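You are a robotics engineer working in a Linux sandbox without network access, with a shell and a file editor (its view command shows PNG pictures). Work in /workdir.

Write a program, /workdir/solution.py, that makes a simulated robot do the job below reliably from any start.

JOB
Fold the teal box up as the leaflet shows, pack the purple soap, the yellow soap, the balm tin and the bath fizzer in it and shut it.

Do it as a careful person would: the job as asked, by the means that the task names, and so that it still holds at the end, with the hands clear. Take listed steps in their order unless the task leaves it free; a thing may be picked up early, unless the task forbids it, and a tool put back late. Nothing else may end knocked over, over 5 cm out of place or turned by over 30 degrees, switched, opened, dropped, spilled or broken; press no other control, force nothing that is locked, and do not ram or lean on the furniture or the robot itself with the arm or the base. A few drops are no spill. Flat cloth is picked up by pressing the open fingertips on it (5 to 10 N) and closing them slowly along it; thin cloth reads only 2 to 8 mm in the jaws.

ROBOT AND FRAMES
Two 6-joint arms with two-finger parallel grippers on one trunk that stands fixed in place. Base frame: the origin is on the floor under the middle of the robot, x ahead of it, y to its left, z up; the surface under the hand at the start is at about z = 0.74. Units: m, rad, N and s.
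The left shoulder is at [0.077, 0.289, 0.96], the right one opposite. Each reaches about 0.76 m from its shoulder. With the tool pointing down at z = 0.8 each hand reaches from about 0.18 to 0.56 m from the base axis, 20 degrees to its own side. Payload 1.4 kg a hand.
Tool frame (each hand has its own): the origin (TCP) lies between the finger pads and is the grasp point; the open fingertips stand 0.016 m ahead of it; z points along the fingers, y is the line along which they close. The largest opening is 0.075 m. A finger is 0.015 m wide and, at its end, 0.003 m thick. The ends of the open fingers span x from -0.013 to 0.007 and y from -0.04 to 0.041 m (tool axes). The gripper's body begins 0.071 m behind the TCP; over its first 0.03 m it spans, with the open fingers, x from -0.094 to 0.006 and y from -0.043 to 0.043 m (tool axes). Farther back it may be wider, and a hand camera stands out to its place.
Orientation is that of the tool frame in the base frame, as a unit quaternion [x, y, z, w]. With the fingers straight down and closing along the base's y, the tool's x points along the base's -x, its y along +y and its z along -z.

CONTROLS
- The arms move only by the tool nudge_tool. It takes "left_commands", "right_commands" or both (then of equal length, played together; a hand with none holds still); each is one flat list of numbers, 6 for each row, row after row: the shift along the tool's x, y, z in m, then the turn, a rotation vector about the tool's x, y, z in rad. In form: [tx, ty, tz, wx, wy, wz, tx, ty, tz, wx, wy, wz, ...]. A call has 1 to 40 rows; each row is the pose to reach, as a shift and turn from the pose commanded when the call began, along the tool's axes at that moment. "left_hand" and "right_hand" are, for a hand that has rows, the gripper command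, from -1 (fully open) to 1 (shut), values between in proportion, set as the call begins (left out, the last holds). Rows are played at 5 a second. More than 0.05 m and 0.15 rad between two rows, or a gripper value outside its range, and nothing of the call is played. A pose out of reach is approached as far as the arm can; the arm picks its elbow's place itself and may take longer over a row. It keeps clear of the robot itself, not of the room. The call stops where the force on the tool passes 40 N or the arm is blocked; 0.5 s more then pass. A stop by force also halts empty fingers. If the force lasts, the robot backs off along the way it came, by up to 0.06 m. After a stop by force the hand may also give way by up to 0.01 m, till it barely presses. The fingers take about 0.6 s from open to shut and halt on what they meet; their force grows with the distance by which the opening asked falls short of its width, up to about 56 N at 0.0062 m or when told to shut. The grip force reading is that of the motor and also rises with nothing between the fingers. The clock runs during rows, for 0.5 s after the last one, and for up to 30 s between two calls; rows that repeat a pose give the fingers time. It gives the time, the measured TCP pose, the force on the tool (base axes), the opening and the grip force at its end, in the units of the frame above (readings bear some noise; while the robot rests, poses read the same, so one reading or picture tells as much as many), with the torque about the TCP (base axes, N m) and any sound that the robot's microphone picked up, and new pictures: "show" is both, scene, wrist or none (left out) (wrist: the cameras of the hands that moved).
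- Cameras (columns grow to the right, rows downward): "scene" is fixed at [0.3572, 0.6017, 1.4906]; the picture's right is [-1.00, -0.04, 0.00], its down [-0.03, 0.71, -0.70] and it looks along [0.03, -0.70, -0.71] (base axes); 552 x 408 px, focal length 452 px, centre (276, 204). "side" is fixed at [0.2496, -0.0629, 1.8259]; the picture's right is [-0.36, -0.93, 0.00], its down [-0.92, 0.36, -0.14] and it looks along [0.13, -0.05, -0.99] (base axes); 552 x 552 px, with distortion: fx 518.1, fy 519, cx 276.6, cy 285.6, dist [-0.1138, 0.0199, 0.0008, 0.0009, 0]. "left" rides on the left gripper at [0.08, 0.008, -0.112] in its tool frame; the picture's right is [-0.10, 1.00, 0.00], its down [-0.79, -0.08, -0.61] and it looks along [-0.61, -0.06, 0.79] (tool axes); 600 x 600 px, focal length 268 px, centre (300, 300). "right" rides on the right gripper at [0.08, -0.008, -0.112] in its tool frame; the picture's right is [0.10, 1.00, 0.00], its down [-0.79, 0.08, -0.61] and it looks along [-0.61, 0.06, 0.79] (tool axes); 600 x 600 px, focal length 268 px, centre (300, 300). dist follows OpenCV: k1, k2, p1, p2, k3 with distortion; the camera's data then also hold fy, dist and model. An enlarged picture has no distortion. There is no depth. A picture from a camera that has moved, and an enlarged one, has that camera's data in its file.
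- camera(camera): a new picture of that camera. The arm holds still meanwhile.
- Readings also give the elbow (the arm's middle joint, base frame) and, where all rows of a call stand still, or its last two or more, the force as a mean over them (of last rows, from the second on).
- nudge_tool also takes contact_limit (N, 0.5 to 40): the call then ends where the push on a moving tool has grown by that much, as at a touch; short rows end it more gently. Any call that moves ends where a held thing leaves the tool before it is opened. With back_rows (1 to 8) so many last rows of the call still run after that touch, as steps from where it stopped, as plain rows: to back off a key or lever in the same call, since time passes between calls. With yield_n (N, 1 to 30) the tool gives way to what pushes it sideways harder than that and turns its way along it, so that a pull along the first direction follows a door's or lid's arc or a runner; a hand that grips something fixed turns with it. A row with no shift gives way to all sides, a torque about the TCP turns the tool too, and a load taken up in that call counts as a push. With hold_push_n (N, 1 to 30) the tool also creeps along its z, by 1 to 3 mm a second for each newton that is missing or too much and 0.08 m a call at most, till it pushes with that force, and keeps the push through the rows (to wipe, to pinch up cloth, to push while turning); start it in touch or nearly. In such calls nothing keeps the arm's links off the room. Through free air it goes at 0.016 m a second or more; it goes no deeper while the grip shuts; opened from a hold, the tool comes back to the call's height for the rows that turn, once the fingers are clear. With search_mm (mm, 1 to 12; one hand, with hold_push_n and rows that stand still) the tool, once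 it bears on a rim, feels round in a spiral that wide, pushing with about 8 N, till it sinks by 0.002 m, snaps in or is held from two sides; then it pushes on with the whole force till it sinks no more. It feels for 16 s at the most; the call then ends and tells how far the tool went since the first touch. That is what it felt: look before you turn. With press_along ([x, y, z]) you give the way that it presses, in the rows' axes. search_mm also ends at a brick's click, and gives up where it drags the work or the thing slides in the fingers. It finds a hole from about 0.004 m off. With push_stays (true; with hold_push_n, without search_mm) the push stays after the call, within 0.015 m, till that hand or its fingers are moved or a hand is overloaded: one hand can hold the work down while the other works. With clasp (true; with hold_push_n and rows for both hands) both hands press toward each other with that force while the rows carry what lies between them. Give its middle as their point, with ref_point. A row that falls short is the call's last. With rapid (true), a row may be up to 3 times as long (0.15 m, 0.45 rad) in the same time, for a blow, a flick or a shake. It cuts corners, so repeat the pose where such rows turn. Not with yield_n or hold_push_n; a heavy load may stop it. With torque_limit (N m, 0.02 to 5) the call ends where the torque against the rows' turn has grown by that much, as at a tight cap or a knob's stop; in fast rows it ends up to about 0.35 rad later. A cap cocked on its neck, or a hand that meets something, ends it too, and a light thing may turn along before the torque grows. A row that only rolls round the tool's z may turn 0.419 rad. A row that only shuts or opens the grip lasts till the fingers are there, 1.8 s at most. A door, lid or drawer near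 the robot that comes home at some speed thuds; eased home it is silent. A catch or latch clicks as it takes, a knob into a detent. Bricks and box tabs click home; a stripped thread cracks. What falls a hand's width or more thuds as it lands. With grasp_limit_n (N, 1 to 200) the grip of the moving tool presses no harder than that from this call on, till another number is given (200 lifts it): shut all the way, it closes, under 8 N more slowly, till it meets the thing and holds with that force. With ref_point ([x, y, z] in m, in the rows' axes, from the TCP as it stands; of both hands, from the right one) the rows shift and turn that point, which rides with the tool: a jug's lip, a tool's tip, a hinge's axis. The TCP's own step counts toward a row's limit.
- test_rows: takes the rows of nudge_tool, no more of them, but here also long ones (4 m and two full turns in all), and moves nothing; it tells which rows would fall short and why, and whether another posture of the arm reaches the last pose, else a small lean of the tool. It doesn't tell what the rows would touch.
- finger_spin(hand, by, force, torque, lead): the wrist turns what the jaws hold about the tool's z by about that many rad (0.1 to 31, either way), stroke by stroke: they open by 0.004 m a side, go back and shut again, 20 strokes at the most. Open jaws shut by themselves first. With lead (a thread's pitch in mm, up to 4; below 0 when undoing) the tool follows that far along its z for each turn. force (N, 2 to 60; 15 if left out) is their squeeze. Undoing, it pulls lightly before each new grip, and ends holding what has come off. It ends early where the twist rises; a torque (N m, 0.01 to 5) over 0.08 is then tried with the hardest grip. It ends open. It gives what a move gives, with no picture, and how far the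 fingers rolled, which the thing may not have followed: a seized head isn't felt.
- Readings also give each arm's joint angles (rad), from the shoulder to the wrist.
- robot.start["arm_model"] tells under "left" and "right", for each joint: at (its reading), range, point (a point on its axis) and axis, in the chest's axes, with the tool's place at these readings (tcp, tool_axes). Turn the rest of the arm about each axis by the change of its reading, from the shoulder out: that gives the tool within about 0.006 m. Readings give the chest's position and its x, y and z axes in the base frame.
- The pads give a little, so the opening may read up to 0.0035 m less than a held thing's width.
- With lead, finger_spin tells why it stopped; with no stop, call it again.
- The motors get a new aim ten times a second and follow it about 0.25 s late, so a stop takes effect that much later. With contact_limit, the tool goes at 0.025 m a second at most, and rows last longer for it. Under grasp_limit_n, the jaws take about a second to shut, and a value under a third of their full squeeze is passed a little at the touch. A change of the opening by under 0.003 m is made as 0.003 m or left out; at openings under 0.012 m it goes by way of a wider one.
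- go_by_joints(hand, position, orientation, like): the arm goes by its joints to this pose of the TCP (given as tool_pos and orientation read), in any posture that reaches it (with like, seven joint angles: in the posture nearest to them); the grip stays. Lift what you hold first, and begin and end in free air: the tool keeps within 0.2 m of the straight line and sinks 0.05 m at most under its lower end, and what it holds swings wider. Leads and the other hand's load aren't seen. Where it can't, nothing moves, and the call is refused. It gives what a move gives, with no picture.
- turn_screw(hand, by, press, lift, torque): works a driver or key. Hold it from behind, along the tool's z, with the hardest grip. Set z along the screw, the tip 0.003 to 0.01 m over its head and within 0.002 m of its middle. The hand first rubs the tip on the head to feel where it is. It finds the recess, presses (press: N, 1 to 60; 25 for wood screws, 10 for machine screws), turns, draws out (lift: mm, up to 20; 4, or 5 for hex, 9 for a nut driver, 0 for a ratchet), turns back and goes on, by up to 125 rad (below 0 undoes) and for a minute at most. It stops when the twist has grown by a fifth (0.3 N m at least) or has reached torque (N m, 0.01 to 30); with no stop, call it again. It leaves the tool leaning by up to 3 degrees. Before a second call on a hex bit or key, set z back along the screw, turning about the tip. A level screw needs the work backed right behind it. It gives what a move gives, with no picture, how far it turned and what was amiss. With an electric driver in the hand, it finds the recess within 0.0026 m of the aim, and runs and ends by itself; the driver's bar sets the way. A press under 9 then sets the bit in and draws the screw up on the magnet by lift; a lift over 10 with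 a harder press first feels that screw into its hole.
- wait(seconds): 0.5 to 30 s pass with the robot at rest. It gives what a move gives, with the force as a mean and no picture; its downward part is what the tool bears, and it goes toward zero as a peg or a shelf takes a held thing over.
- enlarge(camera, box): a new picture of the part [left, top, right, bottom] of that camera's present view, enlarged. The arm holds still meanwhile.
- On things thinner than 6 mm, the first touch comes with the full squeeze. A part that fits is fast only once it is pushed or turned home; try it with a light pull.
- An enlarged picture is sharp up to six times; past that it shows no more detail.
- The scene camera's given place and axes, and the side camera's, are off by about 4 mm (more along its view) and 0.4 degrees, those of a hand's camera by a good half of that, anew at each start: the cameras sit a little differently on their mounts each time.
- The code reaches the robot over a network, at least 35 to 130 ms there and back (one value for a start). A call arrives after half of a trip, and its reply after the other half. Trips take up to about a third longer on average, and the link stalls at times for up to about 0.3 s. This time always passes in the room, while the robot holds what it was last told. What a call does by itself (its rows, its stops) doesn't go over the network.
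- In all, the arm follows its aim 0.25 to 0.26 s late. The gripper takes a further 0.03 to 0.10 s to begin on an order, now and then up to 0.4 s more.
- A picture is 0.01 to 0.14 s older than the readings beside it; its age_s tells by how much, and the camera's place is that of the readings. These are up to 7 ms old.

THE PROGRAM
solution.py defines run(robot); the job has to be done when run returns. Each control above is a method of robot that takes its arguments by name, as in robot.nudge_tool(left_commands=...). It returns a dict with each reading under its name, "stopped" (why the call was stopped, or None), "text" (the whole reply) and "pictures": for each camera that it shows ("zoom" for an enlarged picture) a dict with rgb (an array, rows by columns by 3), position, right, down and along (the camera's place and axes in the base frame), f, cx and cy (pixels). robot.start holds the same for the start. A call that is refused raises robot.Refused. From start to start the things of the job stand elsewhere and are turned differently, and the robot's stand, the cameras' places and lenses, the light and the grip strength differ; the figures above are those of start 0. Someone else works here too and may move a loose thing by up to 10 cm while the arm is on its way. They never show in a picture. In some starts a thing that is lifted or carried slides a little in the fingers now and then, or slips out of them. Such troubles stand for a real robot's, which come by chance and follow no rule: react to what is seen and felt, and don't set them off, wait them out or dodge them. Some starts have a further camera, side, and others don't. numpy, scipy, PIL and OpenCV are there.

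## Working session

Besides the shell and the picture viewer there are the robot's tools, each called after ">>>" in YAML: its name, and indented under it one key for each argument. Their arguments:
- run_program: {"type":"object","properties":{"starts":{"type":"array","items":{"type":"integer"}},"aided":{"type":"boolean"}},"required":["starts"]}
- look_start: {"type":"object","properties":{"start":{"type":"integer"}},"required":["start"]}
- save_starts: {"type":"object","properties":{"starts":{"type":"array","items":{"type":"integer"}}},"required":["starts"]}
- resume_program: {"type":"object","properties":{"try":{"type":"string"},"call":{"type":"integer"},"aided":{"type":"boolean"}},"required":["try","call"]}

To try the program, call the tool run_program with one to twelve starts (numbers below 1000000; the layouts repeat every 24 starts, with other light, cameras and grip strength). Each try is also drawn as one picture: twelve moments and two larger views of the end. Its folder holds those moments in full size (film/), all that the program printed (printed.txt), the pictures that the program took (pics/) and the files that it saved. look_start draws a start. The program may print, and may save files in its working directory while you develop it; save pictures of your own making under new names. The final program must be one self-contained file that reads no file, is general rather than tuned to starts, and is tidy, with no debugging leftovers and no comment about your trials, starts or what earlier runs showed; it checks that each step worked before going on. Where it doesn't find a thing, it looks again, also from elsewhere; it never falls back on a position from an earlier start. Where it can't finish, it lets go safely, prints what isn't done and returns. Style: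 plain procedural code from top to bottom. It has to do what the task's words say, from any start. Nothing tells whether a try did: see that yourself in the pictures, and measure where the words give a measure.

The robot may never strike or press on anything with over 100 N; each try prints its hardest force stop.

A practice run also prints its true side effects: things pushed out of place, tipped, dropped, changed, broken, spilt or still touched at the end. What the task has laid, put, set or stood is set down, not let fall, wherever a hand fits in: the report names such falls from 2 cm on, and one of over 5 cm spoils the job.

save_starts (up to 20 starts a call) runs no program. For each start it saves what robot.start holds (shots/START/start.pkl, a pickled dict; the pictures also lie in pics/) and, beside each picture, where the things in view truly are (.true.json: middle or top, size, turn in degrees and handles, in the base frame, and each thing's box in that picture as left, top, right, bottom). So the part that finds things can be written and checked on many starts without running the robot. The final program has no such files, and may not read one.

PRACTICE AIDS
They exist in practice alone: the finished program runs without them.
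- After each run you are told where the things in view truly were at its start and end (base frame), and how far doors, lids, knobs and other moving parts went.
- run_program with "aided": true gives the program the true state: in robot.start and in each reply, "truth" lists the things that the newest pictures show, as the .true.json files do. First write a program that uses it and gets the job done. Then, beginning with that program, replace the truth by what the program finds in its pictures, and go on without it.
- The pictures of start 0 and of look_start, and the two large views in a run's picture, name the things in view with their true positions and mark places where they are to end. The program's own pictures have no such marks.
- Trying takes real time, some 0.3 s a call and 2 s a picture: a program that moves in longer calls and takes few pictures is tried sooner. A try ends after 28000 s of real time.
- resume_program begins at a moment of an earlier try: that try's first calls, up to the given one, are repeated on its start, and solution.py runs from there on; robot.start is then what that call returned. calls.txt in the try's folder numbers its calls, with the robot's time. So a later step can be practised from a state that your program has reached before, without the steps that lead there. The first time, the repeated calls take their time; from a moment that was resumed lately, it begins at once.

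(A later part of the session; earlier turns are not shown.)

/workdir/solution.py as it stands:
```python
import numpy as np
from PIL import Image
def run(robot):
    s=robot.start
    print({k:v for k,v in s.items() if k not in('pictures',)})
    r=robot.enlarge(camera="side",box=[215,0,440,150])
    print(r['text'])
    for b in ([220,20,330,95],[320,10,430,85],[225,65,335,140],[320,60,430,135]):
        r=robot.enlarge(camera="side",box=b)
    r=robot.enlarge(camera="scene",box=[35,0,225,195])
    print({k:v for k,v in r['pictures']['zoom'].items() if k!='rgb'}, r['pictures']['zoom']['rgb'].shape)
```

View /workdir/runs/002_start0/pics/001_zoom.png

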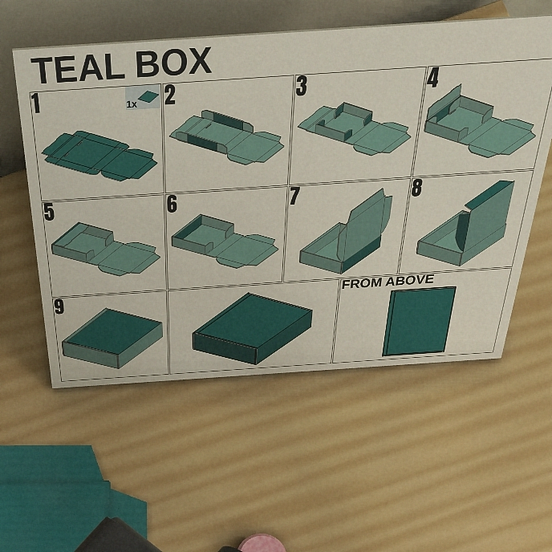

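View /workdir/runs/002_start0/pics/002_zoom.png

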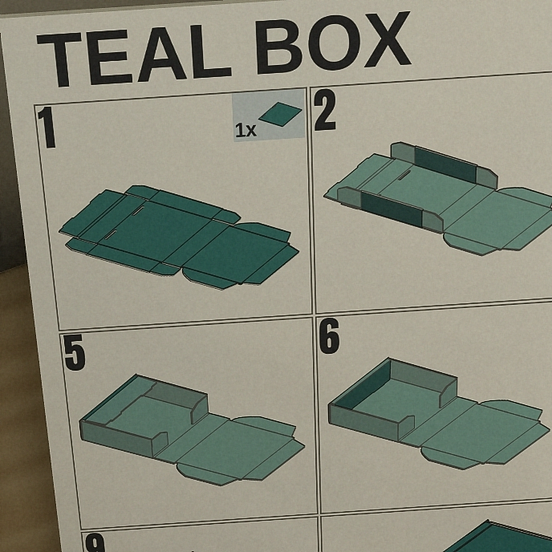

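View /workdir/runs/002_start0/pics/003_zoom.png

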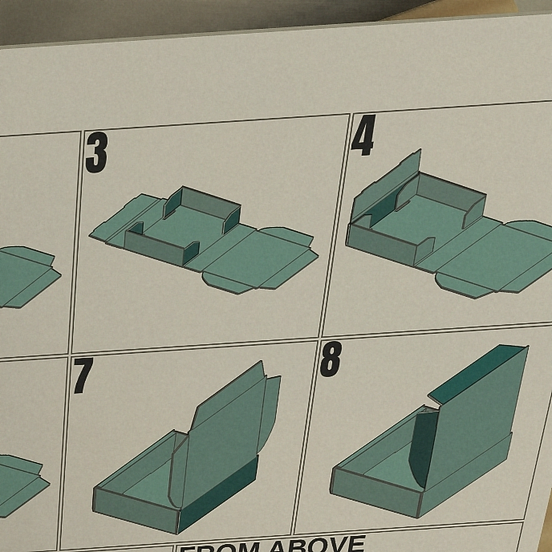

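View /workdir/runs/002_start0/pics/004_zoom.png

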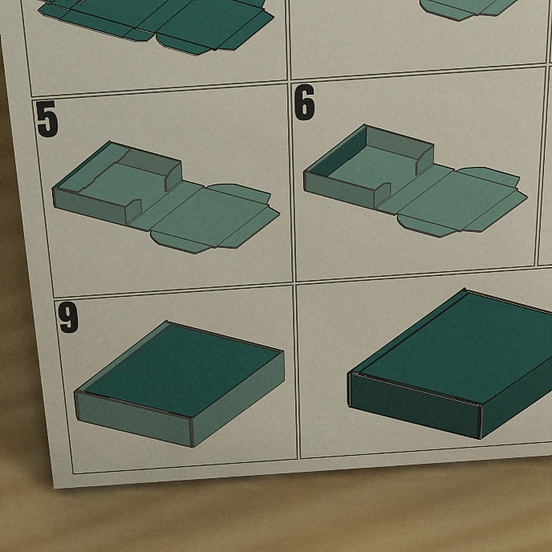

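View /workdir/runs/002_start0/pics/005_zoom.png

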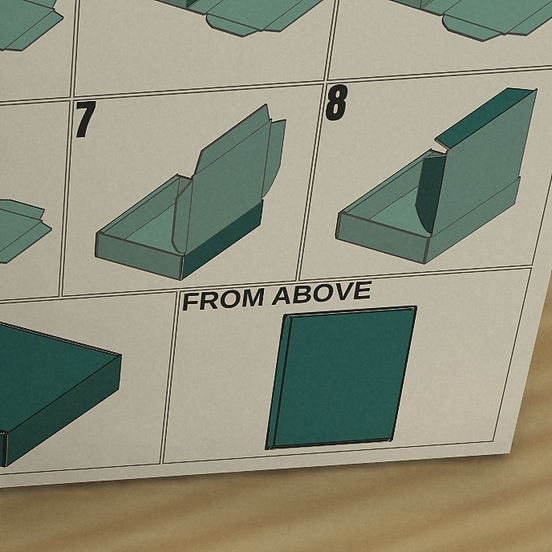

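View /workdir/runs/002_start0/film.png

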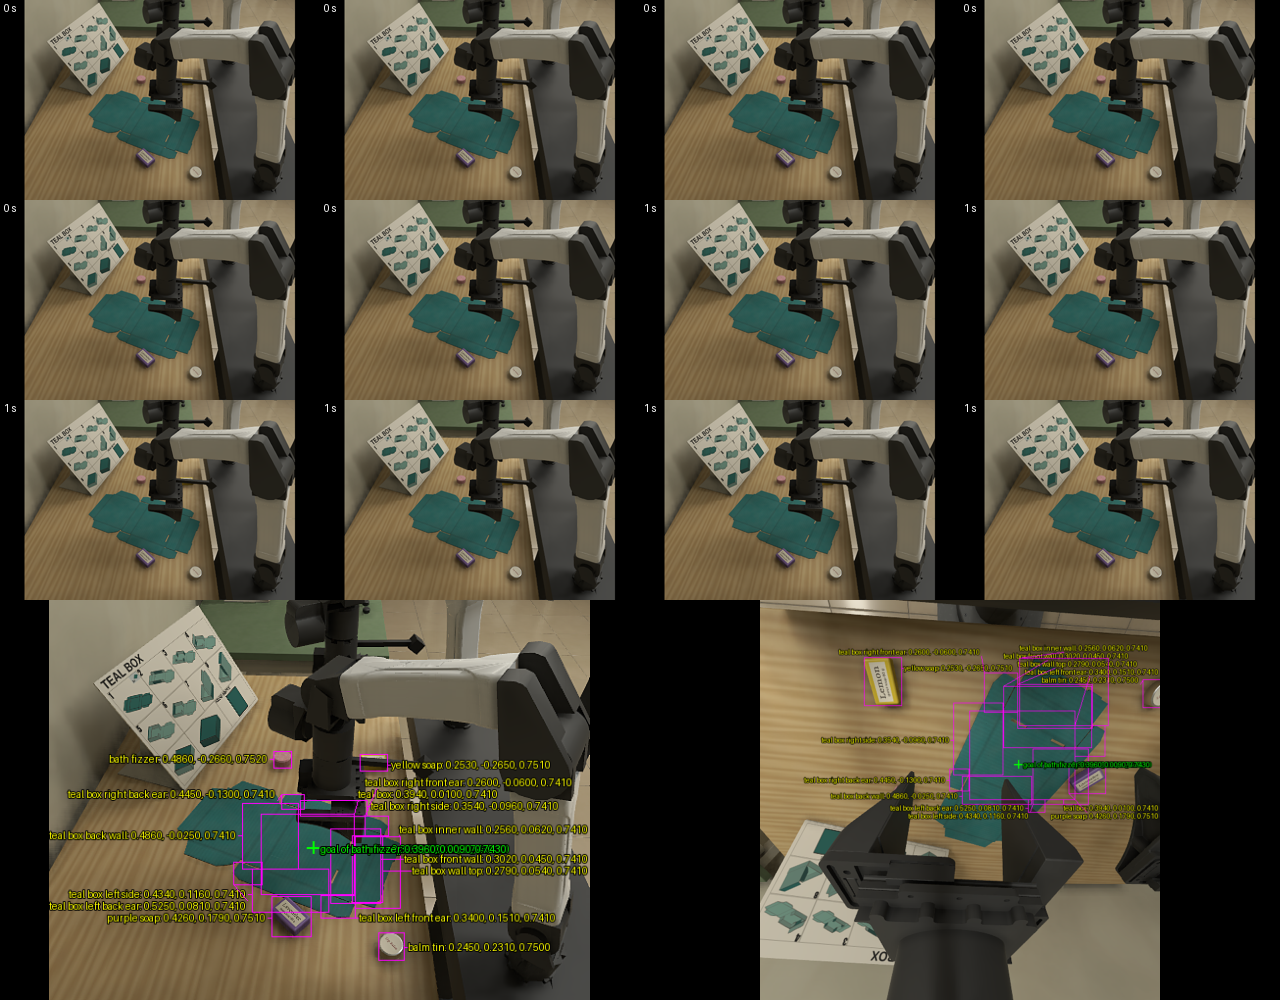

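```bash
cd /workdir; cat > /tmp/a.py <<'E'
import pickle,json,glob,numpy as np
from PIL import Image
ims=[]
for s in range(12):
    d=pickle.load(open(f'shots/{s}/start.pkl','rb'))
    T={}
    for f in glob.glob(f'shots/{s}/pics/*.true.json'):
        for t in json.load(open(f))['things']: T[t['name']]=t
    print(s,list(d['pictures']),d['left_tool_pos'],d['right_tool_pos'],d['chest position'])
    for n in T:
        t=T[n]
        if 'size' in t: print('   ',n,t.get('centre',t.get('top')),t['size'],t['yaw'])
    print('   ',[n for n in T if 'size' not in T[n]])
    p=d['pictures']['scene']; print('  scene',p['position'],p['along'],p['f'],p['rgb'].shape, p.get('dist'))
    ims.append(Image.fromarray(p['rgb']).resize((552,408)))
W=Image.new('RGB',(552*3,408*4))
for i,im in enumerate(ims): W.paste(im,(552*(i%3),408*(i//3)))
W.save('/tmp/scenes.png')
E
python3 /tmp/a.py; python3 -c "import mujoco;print(mujoco.__version__)"
```

```text
0 ['scene', 'right', 'left', 'side'] [0.3135, 0.11, 0.9532] [0.3037, -0.1362, 1.0039] [0.0, -0.0001, 0.96]
    teal box [0.394, 0.01, 0.741] [0.183, 0.153, 0.003] -111.0
    purple soap [0.426, 0.179, 0.751] [0.066, 0.042, 0.022] 137.0
    teal box inside [0.396, 0.009, 0.743] [0.156, 0.116] -111.0
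    yellow soap [0.253, -0.265, 0.751] [0.066, 0.042, 0.022] -175.0
    balm tin [0.245, 0.231, 0.75] [0.043, 0.043, 0.02] 130.0
    bath fizzer [0.486, -0.266, 0.752] [0.046, 0.046, 0.024] 159.0
    ['teal box left front ear', 'teal box wall top', 'teal box front wall', 'teal box inner wall', 'teal box left side', 'teal box right side', 'teal box right front ear', 'teal box right back ear', 'teal box left back ear', 'teal box back wall']
  scene [0.3572 0.6017 1.4906] [ 0.0291 -0.7015 -0.7121] 452.3 (408, 552, 3) None
1 ['scene', 'right', 'left', 'side'] [0.3544, 0.1726, 0.9521] [0.2613, -0.0756, 1.0032] [0.0001, 0.0001, 0.9598]
    teal box [0.417, 0.082, 0.741] [0.183, 0.153, 0.003] -86.0
    purple soap [0.517, 0.274, 0.751] [0.066, 0.042, 0.022] 9.0
    teal box inside [0.418, 0.082, 0.743] [0.156, 0.116] -86.0
    yellow soap [0.409, -0.383, 0.751] [0.066, 0.042, 0.022] 153.0
    balm tin [0.338, 0.294, 0.75] [0.043, 0.043, 0.02] -80.0
    bath fizzer [0.62, -0.145, 0.752] [0.046, 0.046, 0.024] -24.0
    ['teal box left front ear', 'teal box left side', 'teal box front wall', 'teal box wall top', 'teal box inner wall', 'teal box left back ear', 'teal box right front ear', 'teal box back wall', 'teal box right side', 'teal box left lid wing']
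  scene [0.2709 0.6944 1.4042] [ 0.1803 -0.7509 -0.6353] 455.2 (408, 552, 3) None
2 ['scene', 'right', 'left', 'side'] [0.3274, 0.2174, 1.0023] [0.3216, -0.0852, 0.9527] [-0.0001, 0.0, 0.9598]
    teal box [0.337, 0.037, 0.741] [0.183, 0.153, 0.003] -92.0
    purple soap [0.291, 0.367, 0.751] [0.066, 0.042, 0.022] -171.0
    teal box inside [0.339, 0.037, 0.743] [0.156, 0.116] -92.0
    yellow soap [0.244, -0.247, 0.751] [0.066, 0.042, 0.022] -47.0
    balm tin [0.493, 0.247, 0.75] [0.043, 0.043, 0.02] -131.0
    bath fizzer [0.365, -0.213, 0.752] [0.046, 0.046, 0.024] -140.0
    ['teal box right side', 'teal box right front ear', 'teal box right back ear', 'teal box front wall', 'teal box left side', 'teal box back wall', 'teal box wall top', 'teal box left front ear', 'teal box inner wall', 'teal box left back ear']
  scene [ 0.2498 -1.1433  1.6971] [ 0.0343  0.737  -0.675 ] 560.5 (408, 552, 3) None
3 ['scene', 'right', 'left', 'side'] [0.3431, 0.1981, 0.9787] [0.3255, -0.0746, 0.9529] [0.0001, -0.0001, 0.9602]
    teal box [0.385, 0.051, 0.741] [0.183, 0.153, 0.003] -48.0
    purple soap [0.44, 0.322, 0.751] [0.066, 0.042, 0.022] -97.0
    teal box inside [0.386, 0.052, 0.743] [0.156, 0.116] -48.0
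    yellow soap [0.382, -0.248, 0.751] [0.066, 0.042, 0.022] 100.0
    balm tin [0.271, 0.351, 0.75] [0.043, 0.043, 0.02] -93.0
    bath fizzer [0.502, -0.255, 0.752] [0.046, 0.046, 0.024] -157.0
    ['teal box wall top', 'teal box inner wall', 'teal box front wall', 'teal box right front ear', 'teal box left back ear', 'teal box left side', 'teal box right side', 'teal box left lid wing', 'teal box left front ear', 'teal box back wall']
  scene [-0.4506 -0.7993  2.1739] [ 0.513   0.4043 -0.7572] 560.5 (408, 552, 3) None
4 ['scene', 'right', 'left', 'side'] [0.2682, 0.0479, 0.9526] [0.2387, -0.494, 0.9798] [-0.0001, 0.0001, 0.96]
    teal box [0.456, -0.064, 0.741] [0.183, 0.153, 0.003] -102.0
    purple soap [0.367, 0.288, 0.751] [0.066, 0.042, 0.022] 32.0
    teal box inside [0.458, -0.064, 0.743] [0.156, 0.116] -102.0
    yellow soap [0.516, -0.263, 0.751] [0.066, 0.042, 0.022] -139.0
    balm tin [0.615, 0.089, 0.75] [0.043, 0.043, 0.02] 100.0
    bath fizzer [0.488, -0.423, 0.752] [0.046, 0.046, 0.024] 87.0
    ['teal box inner wall', 'teal box left front ear', 'teal box wall top', 'teal box front wall', 'teal box left side', 'teal box right front ear', 'teal box right side', 'teal box left back ear', 'teal box back wall', 'teal box right back ear']
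  scene [0.326  0.4499 1.6622] [ 0.1268 -0.5202 -0.8446] 376.8 (408, 552, 3) None
5 ['scene', 'right', 'left', 'side'] [0.2611, 0.0826, 1.0003] [0.3814, -0.1906, 0.9519] [-0.0001, -0.0001, 0.96]
    teal box [0.311, 0.036, 0.741] [0.183, 0.153, 0.003] -113.0
    purple soap [0.261, 0.307, 0.751] [0.066, 0.042, 0.022] -16.0
    teal box inside [0.313, 0.036, 0.743] [0.156, 0.116] -113.0
    yellow soap [0.245, -0.38, 0.751] [0.066, 0.042, 0.022] 60.0
    balm tin [0.509, 0.145, 0.75] [0.043, 0.043, 0.02] 39.0
    bath fizzer [0.232, -0.254, 0.752] [0.046, 0.046, 0.024] 128.0
    ['teal box right lid wing', 'teal box right back ear', 'teal box front wall', 'teal box wall top', 'teal box right side', 'teal box inner wall', 'teal box left front ear', 'teal box left side', 'teal box lid', 'teal box back wall']
  scene [ 0.0839 -0.8584  1.4852] [ 0.2686  0.6704 -0.6917] 505.6 (408, 552, 3) None
6 ['scene', 'right', 'left', 'side'] [0.3553, 0.1754, 0.953] [0.2955, -0.1548, 1.0042] [-0.0, -0.0001, 0.9599]
    teal box [0.436, -0.015, 0.741] [0.183, 0.153, 0.003] -96.0
    purple soap [0.405, 0.209, 0.751] [0.066, 0.042, 0.022] -13.0
    teal box inside [0.438, -0.015, 0.743] [0.156, 0.116] -96.0
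    yellow soap [0.422, -0.248, 0.751] [0.066, 0.042, 0.022] -63.0
    balm tin [0.595, 0.199, 0.75] [0.043, 0.043, 0.02] 30.0
    bath fizzer [0.31, -0.252, 0.752] [0.046, 0.046, 0.024] 74.0
    ['teal box left front ear', 'teal box left side', 'teal box right front ear', 'teal box front wall', 'teal box wall top', 'teal box inner wall', 'teal box right side', 'teal box left back ear', 'teal box back wall', 'teal box right back ear']
  scene [ 0.2158 -0.9216  1.4856] [ 0.3101  0.7157 -0.6258] 537.4 (408, 552, 3) None
7 ['scene', 'right', 'left', 'side'] [0.2613, 0.0775, 0.9815] [0.2906, -0.1626, 1.0247] [-0.0001, -0.0002, 0.9601]
    teal box [0.338, -0.02, 0.741] [0.183, 0.153, 0.003] -121.0
    purple soap [0.295, 0.186, 0.751] [0.066, 0.042, 0.022] -87.0
    teal box inside [0.339, -0.021, 0.743] [0.156, 0.116] -121.0
    yellow soap [0.467, -0.314, 0.751] [0.066, 0.042, 0.022] 113.0
    balm tin [0.441, 0.221, 0.75] [0.043, 0.043, 0.02] -100.0
    bath fizzer [0.371, -0.275, 0.752] [0.046, 0.046, 0.024] 64.0
    ['teal box wall top', 'teal box front wall', 'teal box inner wall', 'teal box left front ear', 'teal box left side', 'teal box right front ear', 'teal box right side', 'teal box right back ear', 'teal box back wall', 'teal box left back ear']
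  scene [ 0.0789 -1.0883  1.832 ] [ 0.2355  0.6377 -0.7334] 560.5 (408, 552, 3) None
8 ['scene', 'right', 'left', 'side'] [0.3295, 0.2189, 0.9514] [0.3214, -0.0909, 0.9516] [-0.0002, 0.0, 0.9599]
    teal box [0.383, 0.05, 0.741] [0.183, 0.153, 0.003] -90.0
    purple soap [0.28, 0.381, 0.751] [0.066, 0.042, 0.022] 131.0
    teal box inside [0.385, 0.05, 0.743] [0.156, 0.116] -90.0
    yellow soap [0.314, -0.124, 0.751] [0.066, 0.042, 0.022] 79.0
    balm tin [0.337, 0.262, 0.75] [0.043, 0.043, 0.02] 87.0
    bath fizzer [0.252, -0.205, 0.752] [0.046, 0.046, 0.024] 98.0
    ['teal box right front ear', 'teal box right side', 'teal box left front ear', 'teal box left side', 'teal box front wall', 'teal box wall top', 'teal box inner wall', 'teal box right back ear', 'teal box left back ear', 'teal box back wall']
  scene [0.8119 0.5663 1.5163] [-0.4409 -0.5816 -0.6836] 489.5 (408, 552, 3) None
9 ['scene', 'right', 'left', 'side'] [0.2944, 0.1609, 0.9902] [0.3072, -0.1293, 0.9871] [0.0, 0.0001, 0.9601]
    teal box [0.341, 0.027, 0.741] [0.183, 0.153, 0.003] -99.0
    purple soap [0.293, 0.328, 0.751] [0.066, 0.042, 0.022] -101.0
    teal box inside [0.343, 0.027, 0.743] [0.156, 0.116] -99.0
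    yellow soap [0.368, -0.214, 0.751] [0.066, 0.042, 0.022] -84.0
    balm tin [0.311, 0.23, 0.75] [0.043, 0.043, 0.02] -78.0
    bath fizzer [0.491, -0.164, 0.752] [0.046, 0.046, 0.024] 17.0
    ['teal box left front ear', 'teal box right side', 'teal box left side', 'teal box right front ear', 'teal box right back ear', 'teal box front wall', 'teal box wall top', 'teal box inner wall', 'teal box left back ear', 'teal box back wall']
  scene [-0.4973 -0.6839  1.6547] [ 0.6975  0.4218 -0.5792] 560.5 (408, 552, 3) None
10 ['scene', 'right', 'left', 'side'] [0.3764, 0.2511, 0.9514] [0.2855, -0.4278, 0.9722] [0.0001, 0.0001, 0.96]
    teal box [0.43, 0.084, 0.741] [0.183, 0.153, 0.003] -94.0
    purple soap [0.534, 0.324, 0.751] [0.066, 0.042, 0.022] -108.0
    teal box inside [0.431, 0.084, 0.743] [0.156, 0.116] -94.0
    yellow soap [0.508, -0.258, 0.751] [0.066, 0.042, 0.022] 133.0
    balm tin [0.377, 0.331, 0.75] [0.043, 0.043, 0.02] -15.0
    bath fizzer [0.49, -0.114, 0.752] [0.046, 0.046, 0.024] 73.0
    ['teal box left front ear', 'teal box left side', 'teal box front wall', 'teal box left back ear', 'teal box wall top', 'teal box inner wall', 'teal box back wall', 'teal box left lid wing', 'teal box right front ear', 'teal box right side']
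  scene [ 0.1804 -0.5632  1.6074] [ 0.3039  0.4743 -0.8262] 471.2 (408, 552, 3) None
11 ['scene', 'right', 'left', 'side'] [0.3202, 0.2323, 0.9514] [0.2609, -0.0768, 0.9786] [-0.0001, 0.0, 0.9599]
    teal box [0.41, 0.029, 0.741] [0.183, 0.153, 0.003] -126.0
    purple soap [0.366, 0.385, 0.751] [0.066, 0.042, 0.022] -16.0
    teal box inside [0.411, 0.028, 0.743] [0.156, 0.116] -126.0
    yellow soap [0.262, -0.207, 0.751] [0.066, 0.042, 0.022] 79.0
    balm tin [0.326, 0.269, 0.75] [0.043, 0.043, 0.02] -158.0
    bath fizzer [0.43, -0.182, 0.752] [0.046, 0.046, 0.024] -51.0
    ['teal box left front ear', 'teal box inner wall', 'teal box wall top', 'teal box right front ear', 'teal box right side', 'teal box front wall', 'teal box left side', 'teal box right back ear', 'teal box back wall', 'teal box right lid wing']
  scene [0.775  0.6099 1.5529] [-0.4141 -0.5665 -0.7124] 441.6 (408, 552, 3) None
3.10.0
```

View /tmp/scenes.png

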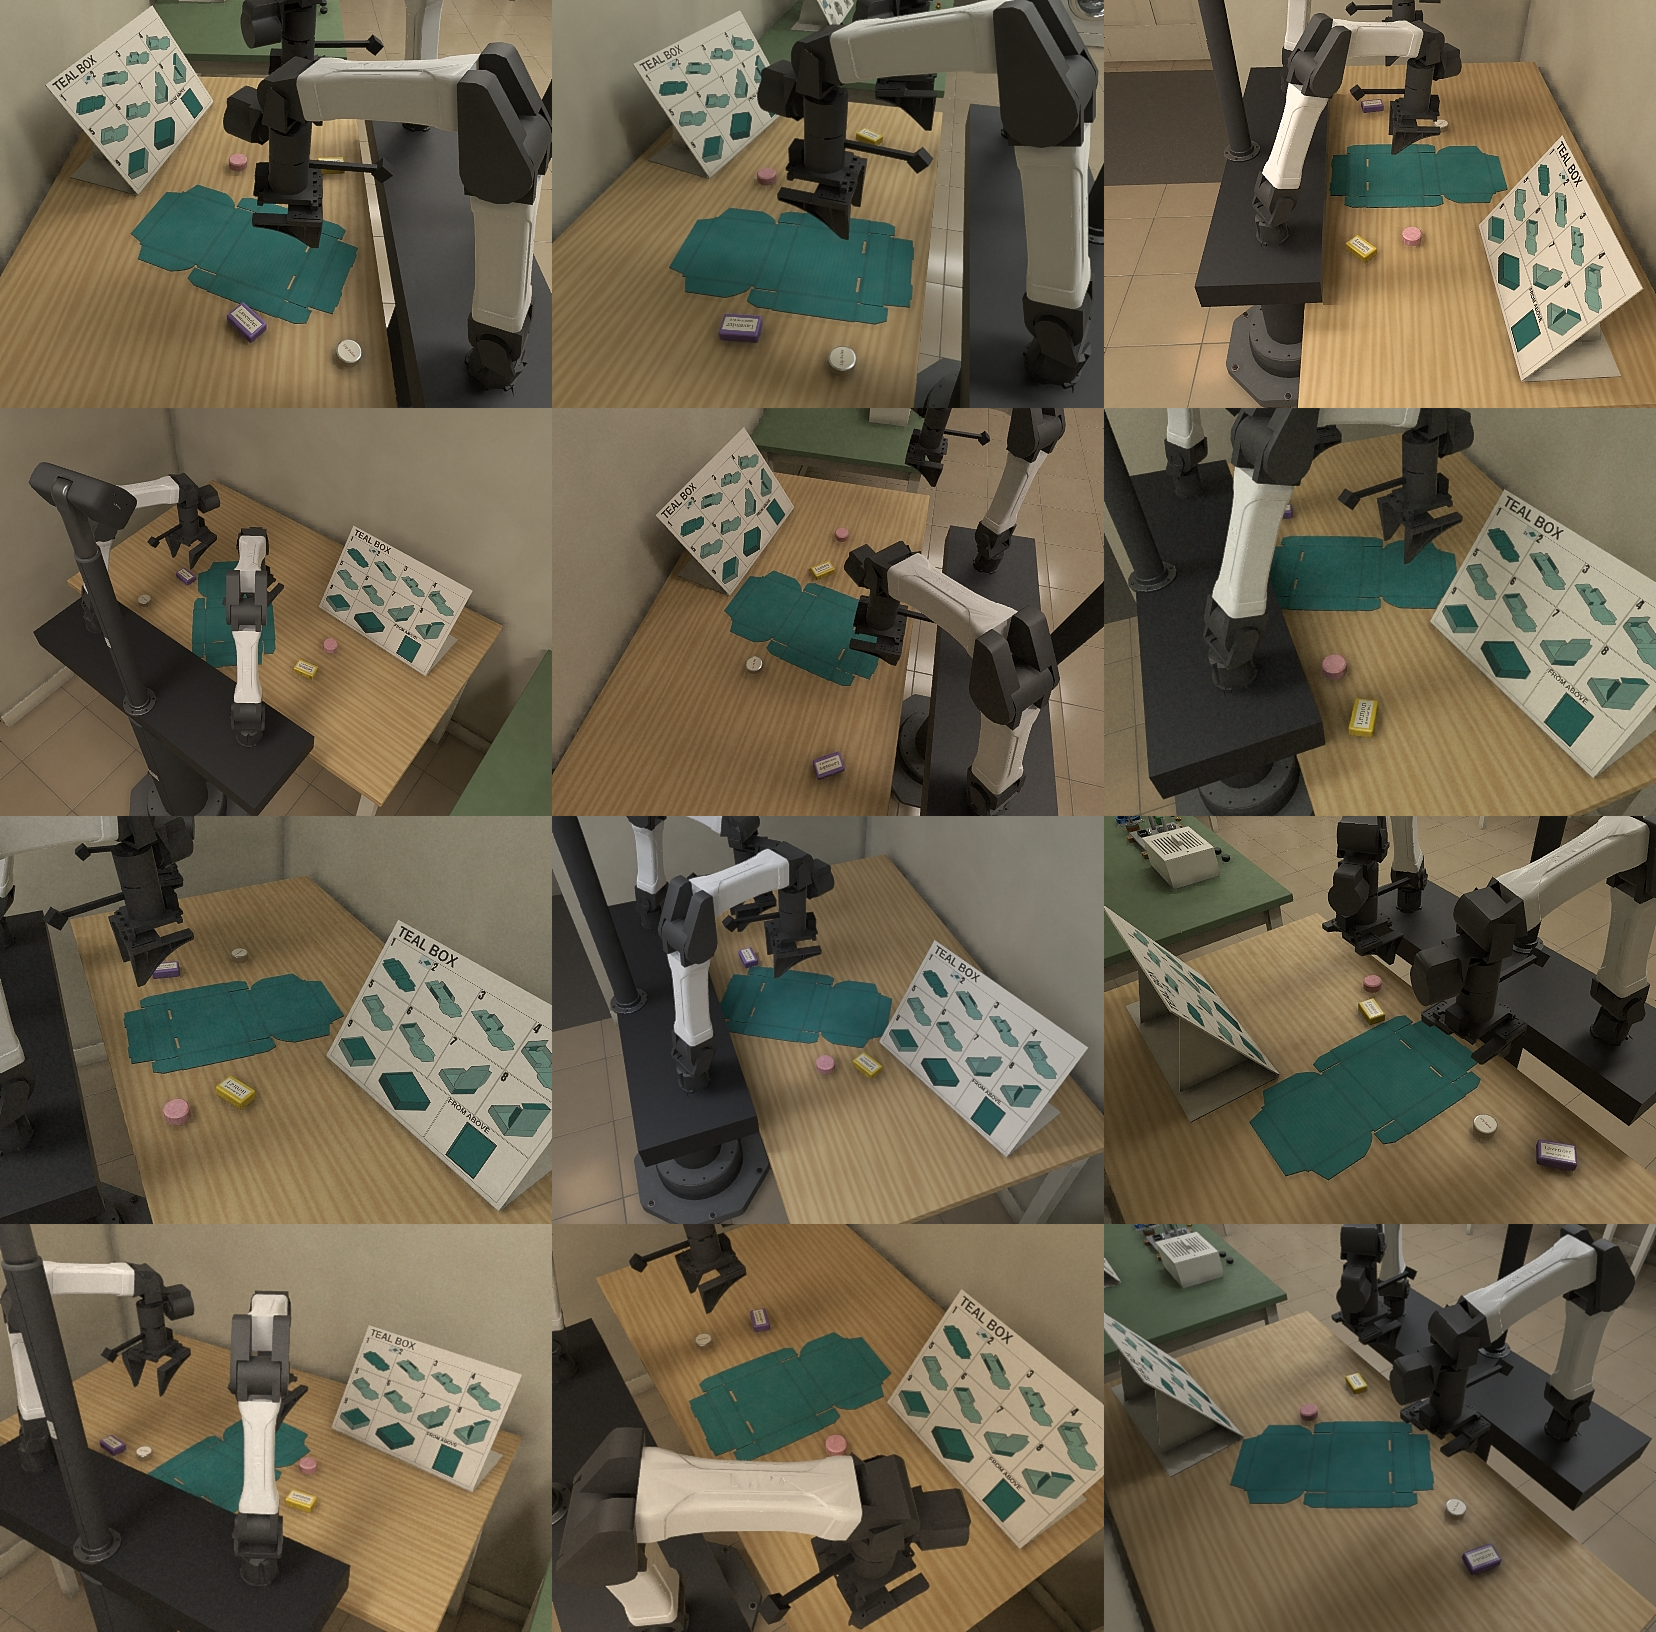

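```bash
mkdir -p /workdir/dev; cd /workdir; cat > dev/lib0.py <<'E'
import numpy as np, pickle, time
from scipy.spatial.transform import Rotation as Rot
np.set_printoptions(precision=4, suppress=True, linewidth=200)
HANDS=('left','right')
class S: pass
def T(R,p):
    M=np.eye(4); M[:3,:3]=R; M[:3,3]=p; return M
def rv(v): return Rot.from_rotvec(v).as_matrix()
def Rx(a): return rv([np.radians(a),0,0])
def Ry(a): return rv([0,np.radians(a),0])
def Rz(a): return rv([0,0,np.radians(a)])
DOWN=np.diag([-1.,1,-1])
def read(h,r=None):
    r=r or S.last
    return T(Rot.from_quat(r[h+'_orientation']).as_matrix(), r[h+'_tool_pos'])
def init(robot):
    S.robot=robot; S.last=robot.start; S.cmd={h:read(h) for h in HANDS}; S.log=[]
def note(r):
    if 'left_tool_pos' in r: S.last=r
    return r
def interp(A,B,t):
    w=Rot.from_matrix(A[:3,:3].T@B[:3,:3]).as_rotvec()
    return T(A[:3,:3]@rv(w*t),A[:3,3]+(B[:3,3]-A[:3,3])*t)
def move(left=None,right=None,step=0.03,astep=0.12,**kw):
    P={h:(p if isinstance(p,list) else [p]) for h,p in (('left',left),('right',right)) if p is not None}
    n=max(len(p) for p in P.values())
    rows={h:[] for h in P}; prev={h:S.cmd[h] for h in P}
    for i in range(n):
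        tg={h:P[h][min(i,len(P[h])-1)] for h in P}
        k=1
        for h in P:
            d=np.linalg.norm(tg[h][:3,3]-prev[h][:3,3]); a=Rot.from_matrix(prev[h][:3,:3].T@tg[h][:3,:3]).magnitude()
            k=max(k,int(np.ceil(d/step-1e-6)),int(np.ceil(a/astep-1e-6)))
        for h in P:
            rows[h]+=[interp(prev[h],tg[h],(j+1)/k) for j in range(k)]; prev[h]=tg[h]
    N=len(next(iter(rows.values())))
    for s in range(0,N,40):
        a={}
        for h in P:
            L=[]
            for M in rows[h][s:s+40]:
                D=np.linalg.inv(S.cmd[h])@M
                L+=list(D[:3,3])+list(Rot.from_matrix(D[:3,:3]).as_rotvec())
            a[h+'_commands']=[float(x) for x in L]
        k2=dict(kw)
        if s+40<N: k2.pop('show',None)
        r=note(S.robot.nudge_tool(**a,**k2))
        for h in P: S.cmd[h]=rows[h][s:s+40][-1]
        if r['stopped']:
            print('STOPPED',r['stopped'])
            for h in P: S.cmd[h]=read(h)
            break
    return r
def rep(tag,hs=HANDS):
    r=S.last
    for h in hs:
        M=read(h); C=S.cmd[h]
        print(tag,h[0],'t%.1f'%r['t'],'pos',M[:3,3],'err',((M[:3,3]-C[:3,3])*1000).round(1),np.degrees(Rot.from_matrix(M[:3,:3]@C[:3,:3].T).as_rotvec()).round(1),'F',r[h+'_ft_force'],'w',r[h+'_grip_width'])
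def truth(r):
    return {t['name'].replace('teal box ','').replace('teal ',''):t for t in r.get('truth',[])}
def save(name,obj):
    pickle.dump(obj,open(name+'.pkl','wb'))
E
cat > dev/b.sh <<'E'
#!/bin/bash
cat "$@" > /workdir/solution.py
E
chmod +x dev/b.sh
cat > dev/e1.py <<'E'
def run(robot):
    init(robot)
    out={}
    r=move(left=T(DOWN,[0.25,0.42,0.98]),right=T(DOWN,[0.25,-0.42,0.98]),show='both'); rep('a'); print(r['text'])
    out['a']=r
    r=robot.camera(camera='side'); out['side']=r
    print(r['text'])
    p=r['pictures']['side']
    def px(X):
        d=np.array(X)-p['position']; z=d@p['along']; return p['cx']+p['f']*(d@p['right'])/z, p['cy']+p['f']*(d@p['down'])/z
    out['z']=[]
    for X in ([0.48,0.05,0.74],):
        u,v=px(X); out['z'].append(robot.enlarge(camera='side',box=[int(u-150),int(v-150),int(u+150),int(v+150)]))
    for x in (0.29,0.45,0.62):
        for y in (0.13,-0.03):
            u,v=px([x,y,0.74]); out['z'].append(robot.enlarge(camera='side',box=[int(u-52),int(v-52),int(u+52),int(v+52)]))
    # hands look at each other
    r=move(left=T(DOWN,[0.35,0.10,0.90]),right=T(Rz(90)@DOWN@Ry(-0)@Ry(60),[0.35,-0.1,0.90]),show='both'); rep('b'); print(r['text'])
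    out['b']=r
    save('e1',out)
E
dev/b.sh dev/lib0.py dev/e1.py
```

```text
(no output)
```

>>> run_program:
  starts: [8]
  aided: true

```text
start 8: the program ran to its end; ended at 7 s after 10 calls; force stops 0; side effects: none; picture: runs/003_start8/film.png
truly, at the start (base frame, m): teal box middle [0.383, 0.05, 0.741], turned -90.0 degrees; purple soap middle [0.28, 0.381, 0.751], turned 131.0 degrees; teal box inside top [0.385, 0.05, 0.743], turned -90.0 degrees; yellow soap middle [0.314, -0.124, 0.751], turned 79.0 degrees; balm tin middle [0.337, 0.262, 0.75], turned 87.0 degrees; bath fizzer middle [0.252, -0.205, 0.752], turned 98.0 degrees; teal box right front ear middle [0.283, -0.063, 0.741], turned to -0.0 degrees (shut 90.0, open 0.0); teal box right side middle [0.383, -0.063, 0.741], turned to 0.0 degrees (shut 90.0, open 0.0); teal box left front ear middle [0.283, 0.163, 0.741], turned to -0.0 degrees (shut 90.0, open 0.0); teal box left side middle [0.383, 0.163, 0.741], turned to 0.0 degrees (shut 90.0, open 0.0); teal box front wall middle [0.285, 0.05, 0.741], turned to -0.0 degrees (shut 90.0, open 0.0); teal box wall top middle [0.26, 0.05, 0.741], turned to -0.0 degrees (shut 90.0, open 0.0); teal box inner wall middle [0.236, 0.05, 0.741], turned to 0.0 degrees (shut 90.0, open 0.0); teal box right back ear middle [0.481, -0.063, 0.741], turned to 0.0 degrees (shut 90.0, open 0.0); teal box left back ear middle [0.481, 0.163, 0.741], turned to 0.0 degrees (shut 90.0, open 0.0); teal box back wall middle [0.482, 0.05, 0.741], turned to -0.0 degrees (shut 90.0, open 0.0)
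truly, at the end (base frame, m): teal box middle [0.383, 0.05, 0.741], turned -90.0 degrees; purple soap middle [0.28, 0.381, 0.751], turned 131.0 degrees; teal box inside top [0.385, 0.05, 0.743], turned -90.0 degrees; yellow soap middle [0.314, -0.124, 0.751], turned 79.0 degrees; balm tin middle [0.337, 0.262, 0.75], turned 87.0 degrees; bath fizzer middle [0.252, -0.205, 0.752], turned 98.0 degrees; teal box left front ear middle [0.283, 0.163, 0.741], turned to -0.0 degrees (shut 90.0, open 0.0); teal box left side middle [0.383, 0.163, 0.741], turned to 0.0 degrees (shut 90.0, open 0.0); teal box right front ear middle [0.283, -0.063, 0.741], turned to -0.0 degrees (shut 90.0, open 0.0); teal box front wall middle [0.285, 0.05, 0.741], turned to -0.0 degrees (shut 90.0, open 0.0); teal box right side middle [0.383, -0.063, 0.741], turned to 0.0 degrees (shut 90.0, open 0.0); teal box wall top middle [0.26, 0.05, 0.741], turned to -0.0 degrees (shut 90.0, open 0.0); teal box left back ear middle [0.481, 0.163, 0.741], turned to 0.0 degrees (shut 90.0, open 0.0); teal box inner wall middle [0.236, 0.05, 0.741], turned to 0.0 degrees (shut 90.0, open 0.0); teal box right back ear middle [0.481, -0.063, 0.741], turned to 0.0 degrees (shut 90.0, open 0.0); teal box back wall middle [0.482, 0.05, 0.741], turned to -0.0 degrees (shut 90.0, open 0.0)
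truly, parts that move: teal box right front ear turns from 90 (shut) to 0 (open) degrees: -0 at the start, -0 to -0 on the way, -0 at the end; teal box right side turns from 90 (shut) to 0 (open) degrees: 0 at the start, 0 to 0 on the way, 0 at the end; teal box left front ear turns from 90 (shut) to 0 (open) degrees: -0 at the start, -0 to -0 on the way, -0 at the end; teal box left side turns from 90 (shut) to 0 (open) degrees: 0 at the start, 0 to 0 on the way, 0 at the end; teal box front wall turns from 90 (shut) to 0 (open) degrees: -0 at the start, -0 to -0 on the way, -0 at the end; teal box wall top turns from 90 (shut) to 0 (open) degrees: -0 at the start, -0 to -0 on the way, -0 at the end; teal box inner wall turns from 90 (shut) to 0 (open) degrees: 0 at the start, 0 to 0 on the way, 0 at the end; teal box right back ear turns from 90 (shut) to 0 (open) degrees: 0 at the start, 0 to 0 on the way, 0 at the end
a l t3.1 pos [0.25   0.4186 0.9762] err [ 0.  -1.4 -3.8] [ 0.1  0.6 -0. ] F [-0.1, -2.6, -2.7] w 0.075
a r t3.1 pos [ 0.2515 -0.4198  0.9786] err [ 1.5  0.2 -1.4] [-0.6  0.1  0. ] F [-2.1, 2.9, -1.6] w 0.075
t: 3.1
left_tool_pos: [0.25, 0.4186, 0.9762]
left_orientation: [0.0, 1.0, 0.001, -0.005]
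left_ft_force: [-0.1, -2.6, -2.7]
left_moment: [0.08, -0.01, 0.1]
left_grip_width: 0.075
left_finger_force: 0.0
left_joint angles: [-0.464, -0.03, 0.0, 1.873, 1.307, 1.578, -0.464]
left_elbow: [0.0711, 0.3049, 1.2239]
right_tool_pos: [0.2515, -0.4198, 0.9786]
right_orientation: [0.0, 1.0, -0.005, -0.001]
right_ft_force: [-2.1, 2.9, -1.6]
right_moment: [-0.04, -0.02, -0.06]
right_grip_width: 0.075
right_finger_force: 0.1
right_joint angles: [-0.464, -0.033, 0.0, 1.866, 1.306, 1.581, -0.464]
right_elbow: [0.07, -0.305, 1.2242]
left joints allow a turn about the tool's z of: [1.571, -2.793]
right joints allow a turn about the tool's z of: [2.793, -1.571]
chest position: [-0.0002, 0.0, 0.9599]
chest axes: [[1.0, 0.0, 0.0], [0.0, 1.0, 0.0], [0.0, 0.0, 1.0]]
taken
b l t7.1 pos [0.3083 0.2222 0.93  ] err [-41.7 122.2  30. ] [-0.1  0.5 -0.1] F [-3.8, 1.5, -2.2] w 0.075
b r t7.1 pos [ 0.305  -0.2366  0.9312] err [ -45.  -136.6   31.2] [ 20.5 -19.7 -34.3] F [-7.2, -4.1, -0.5] w 0.075
t: 7.1
left_tool_pos: [0.3083, 0.2222, 0.93]
left_orientation: [0.001, 1.0, -0.001, -0.004]
left_ft_force: [-3.8, 1.5, -2.2]
left_moment: [0.0, 0.01, -0.06]
left_grip_width: 0.075
left_finger_force: 0.1
left_joint angles: [0.258, 0.141, 0.0, 1.874, 1.133, 1.566, 0.257]
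left_elbow: [0.1149, 0.285, 1.2211]
right_tool_pos: [0.305, -0.2366, 0.9312]
right_orientation: [-0.39, 0.866, -0.22, -0.221]
right_ft_force: [-7.2, -4.1, -0.5]
right_moment: [0.11, -0.04, 0.0]
right_grip_width: 0.075
right_finger_force: 0.2
right_joint angles: [0.534, 0.534, 0.0, 1.609, 1.52, 1.95, -0.209]
right_elbow: [0.193, -0.221, 1.187]
right hand out of reach, approached as far as the arm can: row 10 (row 10: joint 4 at its end (1 is at the shoulder); short by 0.017 m and 0.087 rad)
left joints allow a turn about the tool's z of: [2.443, -1.745]
right joints allow a turn about the tool's z of: [0.349, -1.745]
chest position: [-0.0002, 0.0, 0.9599]
chest axes: [[1.0, 0.0, 0.0], [0.0, 1.0, 0.0], [0.0, 0.0, 1.0]]
```

```bash
cd /workdir; ls runs/003_start8 runs/003_start8/pics; ls; cat runs/003_start8/calls.txt
```

```text
runs/003_start8:
calls.txt
e1.pkl
film
film.png
pics
printed.txt
solution.py

runs/003_start8/pics:
000_left.json
000_left.png
000_right.json
000_right.png
000_scene.json
000_scene.png
000_side.json
000_side.png
001_left.json
001_left.png
001_right.json
001_right.png
001_scene.json
001_scene.png
002_side.json
002_side.png
003_zoom.json
003_zoom.png
004_zoom.json
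004_zoom.png
005_zoom.json
005_zoom.png
006_zoom.json
006_zoom.png
007_zoom.json
007_zoom.png
008_zoom.json
008_zoom.png
009_zoom.json
009_zoom.png
010_left.json
010_left.png
010_right.json
010_right.png
010_scene.json
010_scene.png
dev
pics
runs
shots
solution.py
start0
1 3.1 s nudge_tool
2 3.2 s camera
3 3.4 s enlarge
4 3.5 s enlarge
5 3.7 s enlarge
6 3.9 s enlarge
7 4.0 s enlarge
8 4.2 s enlarge
9 4.3 s enlarge
10 7.1 s nudge_tool
```

```bash
cd /workdir; cat > /tmp/a.py <<'E'
import pickle,numpy as np,cv2
o=pickle.load(open('runs/003_start8/e1.pkl','rb'))
res=0.0004
xs=np.arange(0.72,0.19,-res); ys=np.arange(0.21,-0.11,-res)
X,Y=np.meshgrid(xs,ys,indexing='ij')
P=np.stack([X,Y,np.full_like(X,0.743)],-1)
acc=np.zeros(X.shape+(3,),np.uint8)
for z in o['z']:
    p=z['pictures']['zoom']
    d=P-p['position']; zz=d@p['along']
    u=p['cx']+p['f']*(d@p['right'])/zz-0.5; v=p['cy']+p['f']*(d@p['down'])/zz-0.5
    im=cv2.remap(p['rgb'],u.astype('f4'),v.astype('f4'),cv2.INTER_LINEAR)
    m=(u>2)&(v>2)&(u<549)&(v<549); acc[m]=im[m]
    print(p['f'],p['rgb'].shape,[ (t['name'],t.get('pivot'),t.get('handles')) for t in z['truth'] if 'lid' in t['name'] or 'tuck' in t['name'] or 'flap' in t['name']])
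cv2.imwrite('/tmp/ortho.png',cv2.convertScaleAbs(acc[...,::-1],alpha=1.6))
T={}
for z in o['z']+[o['a'],o['b']]:
    for t in z['truth']: T[t['name']]=t
for t in T.values(): print(t)
E
python3 /tmp/a.py
```

```text
1218.0 (552, 552, 3) []
3505.2 (552, 552, 3) []
3551.7 (552, 552, 3) []
3519.6 (552, 552, 3) []
3566.6 (552, 552, 3) []
3499.4 (552, 552, 3) []
3548.8 (552, 552, 3) []
{'name': 'teal box', 'centre': [0.383, 0.05, 0.741], 'size': [0.183, 0.153, 0.003], 'yaw': -90.0, 'tilt': 0, 'foot_top_z': [0.74, 0.743]}
{'name': 'purple soap', 'centre': [0.28, 0.381, 0.751], 'size': [0.066, 0.042, 0.022], 'yaw': 131.0, 'tilt': 0, 'foot_top_z': [0.74, 0.762]}
{'name': 'teal box inside', 'top': [0.385, 0.05, 0.743], 'size': [0.156, 0.116], 'yaw': -90.0}
{'name': 'yellow soap', 'centre': [0.314, -0.124, 0.751], 'size': [0.066, 0.042, 0.022], 'yaw': 79.0, 'tilt': 0, 'foot_top_z': [0.74, 0.762]}
{'name': 'balm tin', 'centre': [0.337, 0.262, 0.75], 'size': [0.043, 0.043, 0.02], 'yaw': 87.0, 'tilt': 0, 'foot_top_z': [0.74, 0.76]}
{'name': 'bath fizzer', 'centre': [0.252, -0.205, 0.752], 'size': [0.046, 0.046, 0.024], 'yaw': 98.0, 'tilt': 0, 'foot_top_z': [0.74, 0.764]}
{'name': 'teal box left front ear', 'centre': [0.283, 0.163, 0.741], 'handles': [[0.262, 0.154, 0.741]], 'moves': 'turns', 'axis': [0.0, 1.0, 0.0], 'pivot': [0.31, 0.164, 0.741], 'now': -0.0, 'shut_open': [90.0, 0.0]}
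{'name': 'teal box left side', 'centre': [0.383, 0.163, 0.741], 'moves': 'turns', 'axis': [1.0, 0.0, 0.0], 'pivot': [0.383, 0.141, 0.741], 'now': 0.0, 'shut_open': [90.0, 0.0]}
{'name': 'teal box left back ear', 'centre': [0.481, 0.163, 0.741], 'handles': [[0.499, 0.154, 0.741]], 'moves': 'turns', 'axis': [0.0, -1.0, 0.0], 'pivot': [0.457, 0.164, 0.741], 'now': 0.0, 'shut_open': [90.0, 0.0]}
{'name': 'teal box wall top', 'centre': [0.26, 0.05, 0.741], 'moves': 'turns', 'axis': [0.0, 1.0, 0.0], 'pivot': [0.264, 0.05, 0.741], 'now': -0.0, 'shut_open': [90.0, 0.0]}
{'name': 'teal box inner wall', 'centre': [0.236, 0.05, 0.741], 'handles': [[0.223, 0.05, 0.741]], 'moves': 'turns', 'axis': [0.0, 1.0, 0.0], 'pivot': [0.257, 0.05, 0.741], 'now': 0.0, 'shut_open': [90.0, 0.0]}
{'name': 'teal box front wall', 'centre': [0.285, 0.05, 0.741], 'moves': 'turns', 'axis': [0.0, 1.0, 0.0], 'pivot': [0.307, 0.05, 0.741], 'now': -0.0, 'shut_open': [90.0, 0.0]}
{'name': 'teal box right front ear', 'centre': [0.283, -0.063, 0.741], 'handles': [[0.262, -0.059, 0.741]], 'moves': 'turns', 'axis': [0.0, 1.0, 0.0], 'pivot': [0.31, -0.064, 0.741], 'now': -0.0, 'shut_open': [90.0, 0.0]}
{'name': 'teal box right side', 'centre': [0.383, -0.063, 0.741], 'moves': 'turns', 'axis': [-1.0, 0.0, 0.0], 'pivot': [0.383, -0.042, 0.741], 'now': 0.0, 'shut_open': [90.0, 0.0]}
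{'name': 'teal box right back ear', 'centre': [0.481, -0.063, 0.741], 'handles': [[0.499, -0.059, 0.741]], 'moves': 'turns', 'axis': [0.0, -1.0, 0.0], 'pivot': [0.457, -0.064, 0.741], 'now': 0.0, 'shut_open': [90.0, 0.0]}
{'name': 'teal box back wall', 'centre': [0.482, 0.05, 0.741], 'moves': 'turns', 'axis': [0.0, -1.0, 0.0], 'pivot': [0.46, 0.05, 0.741], 'now': -0.0, 'shut_open': [90.0, 0.0]}
```

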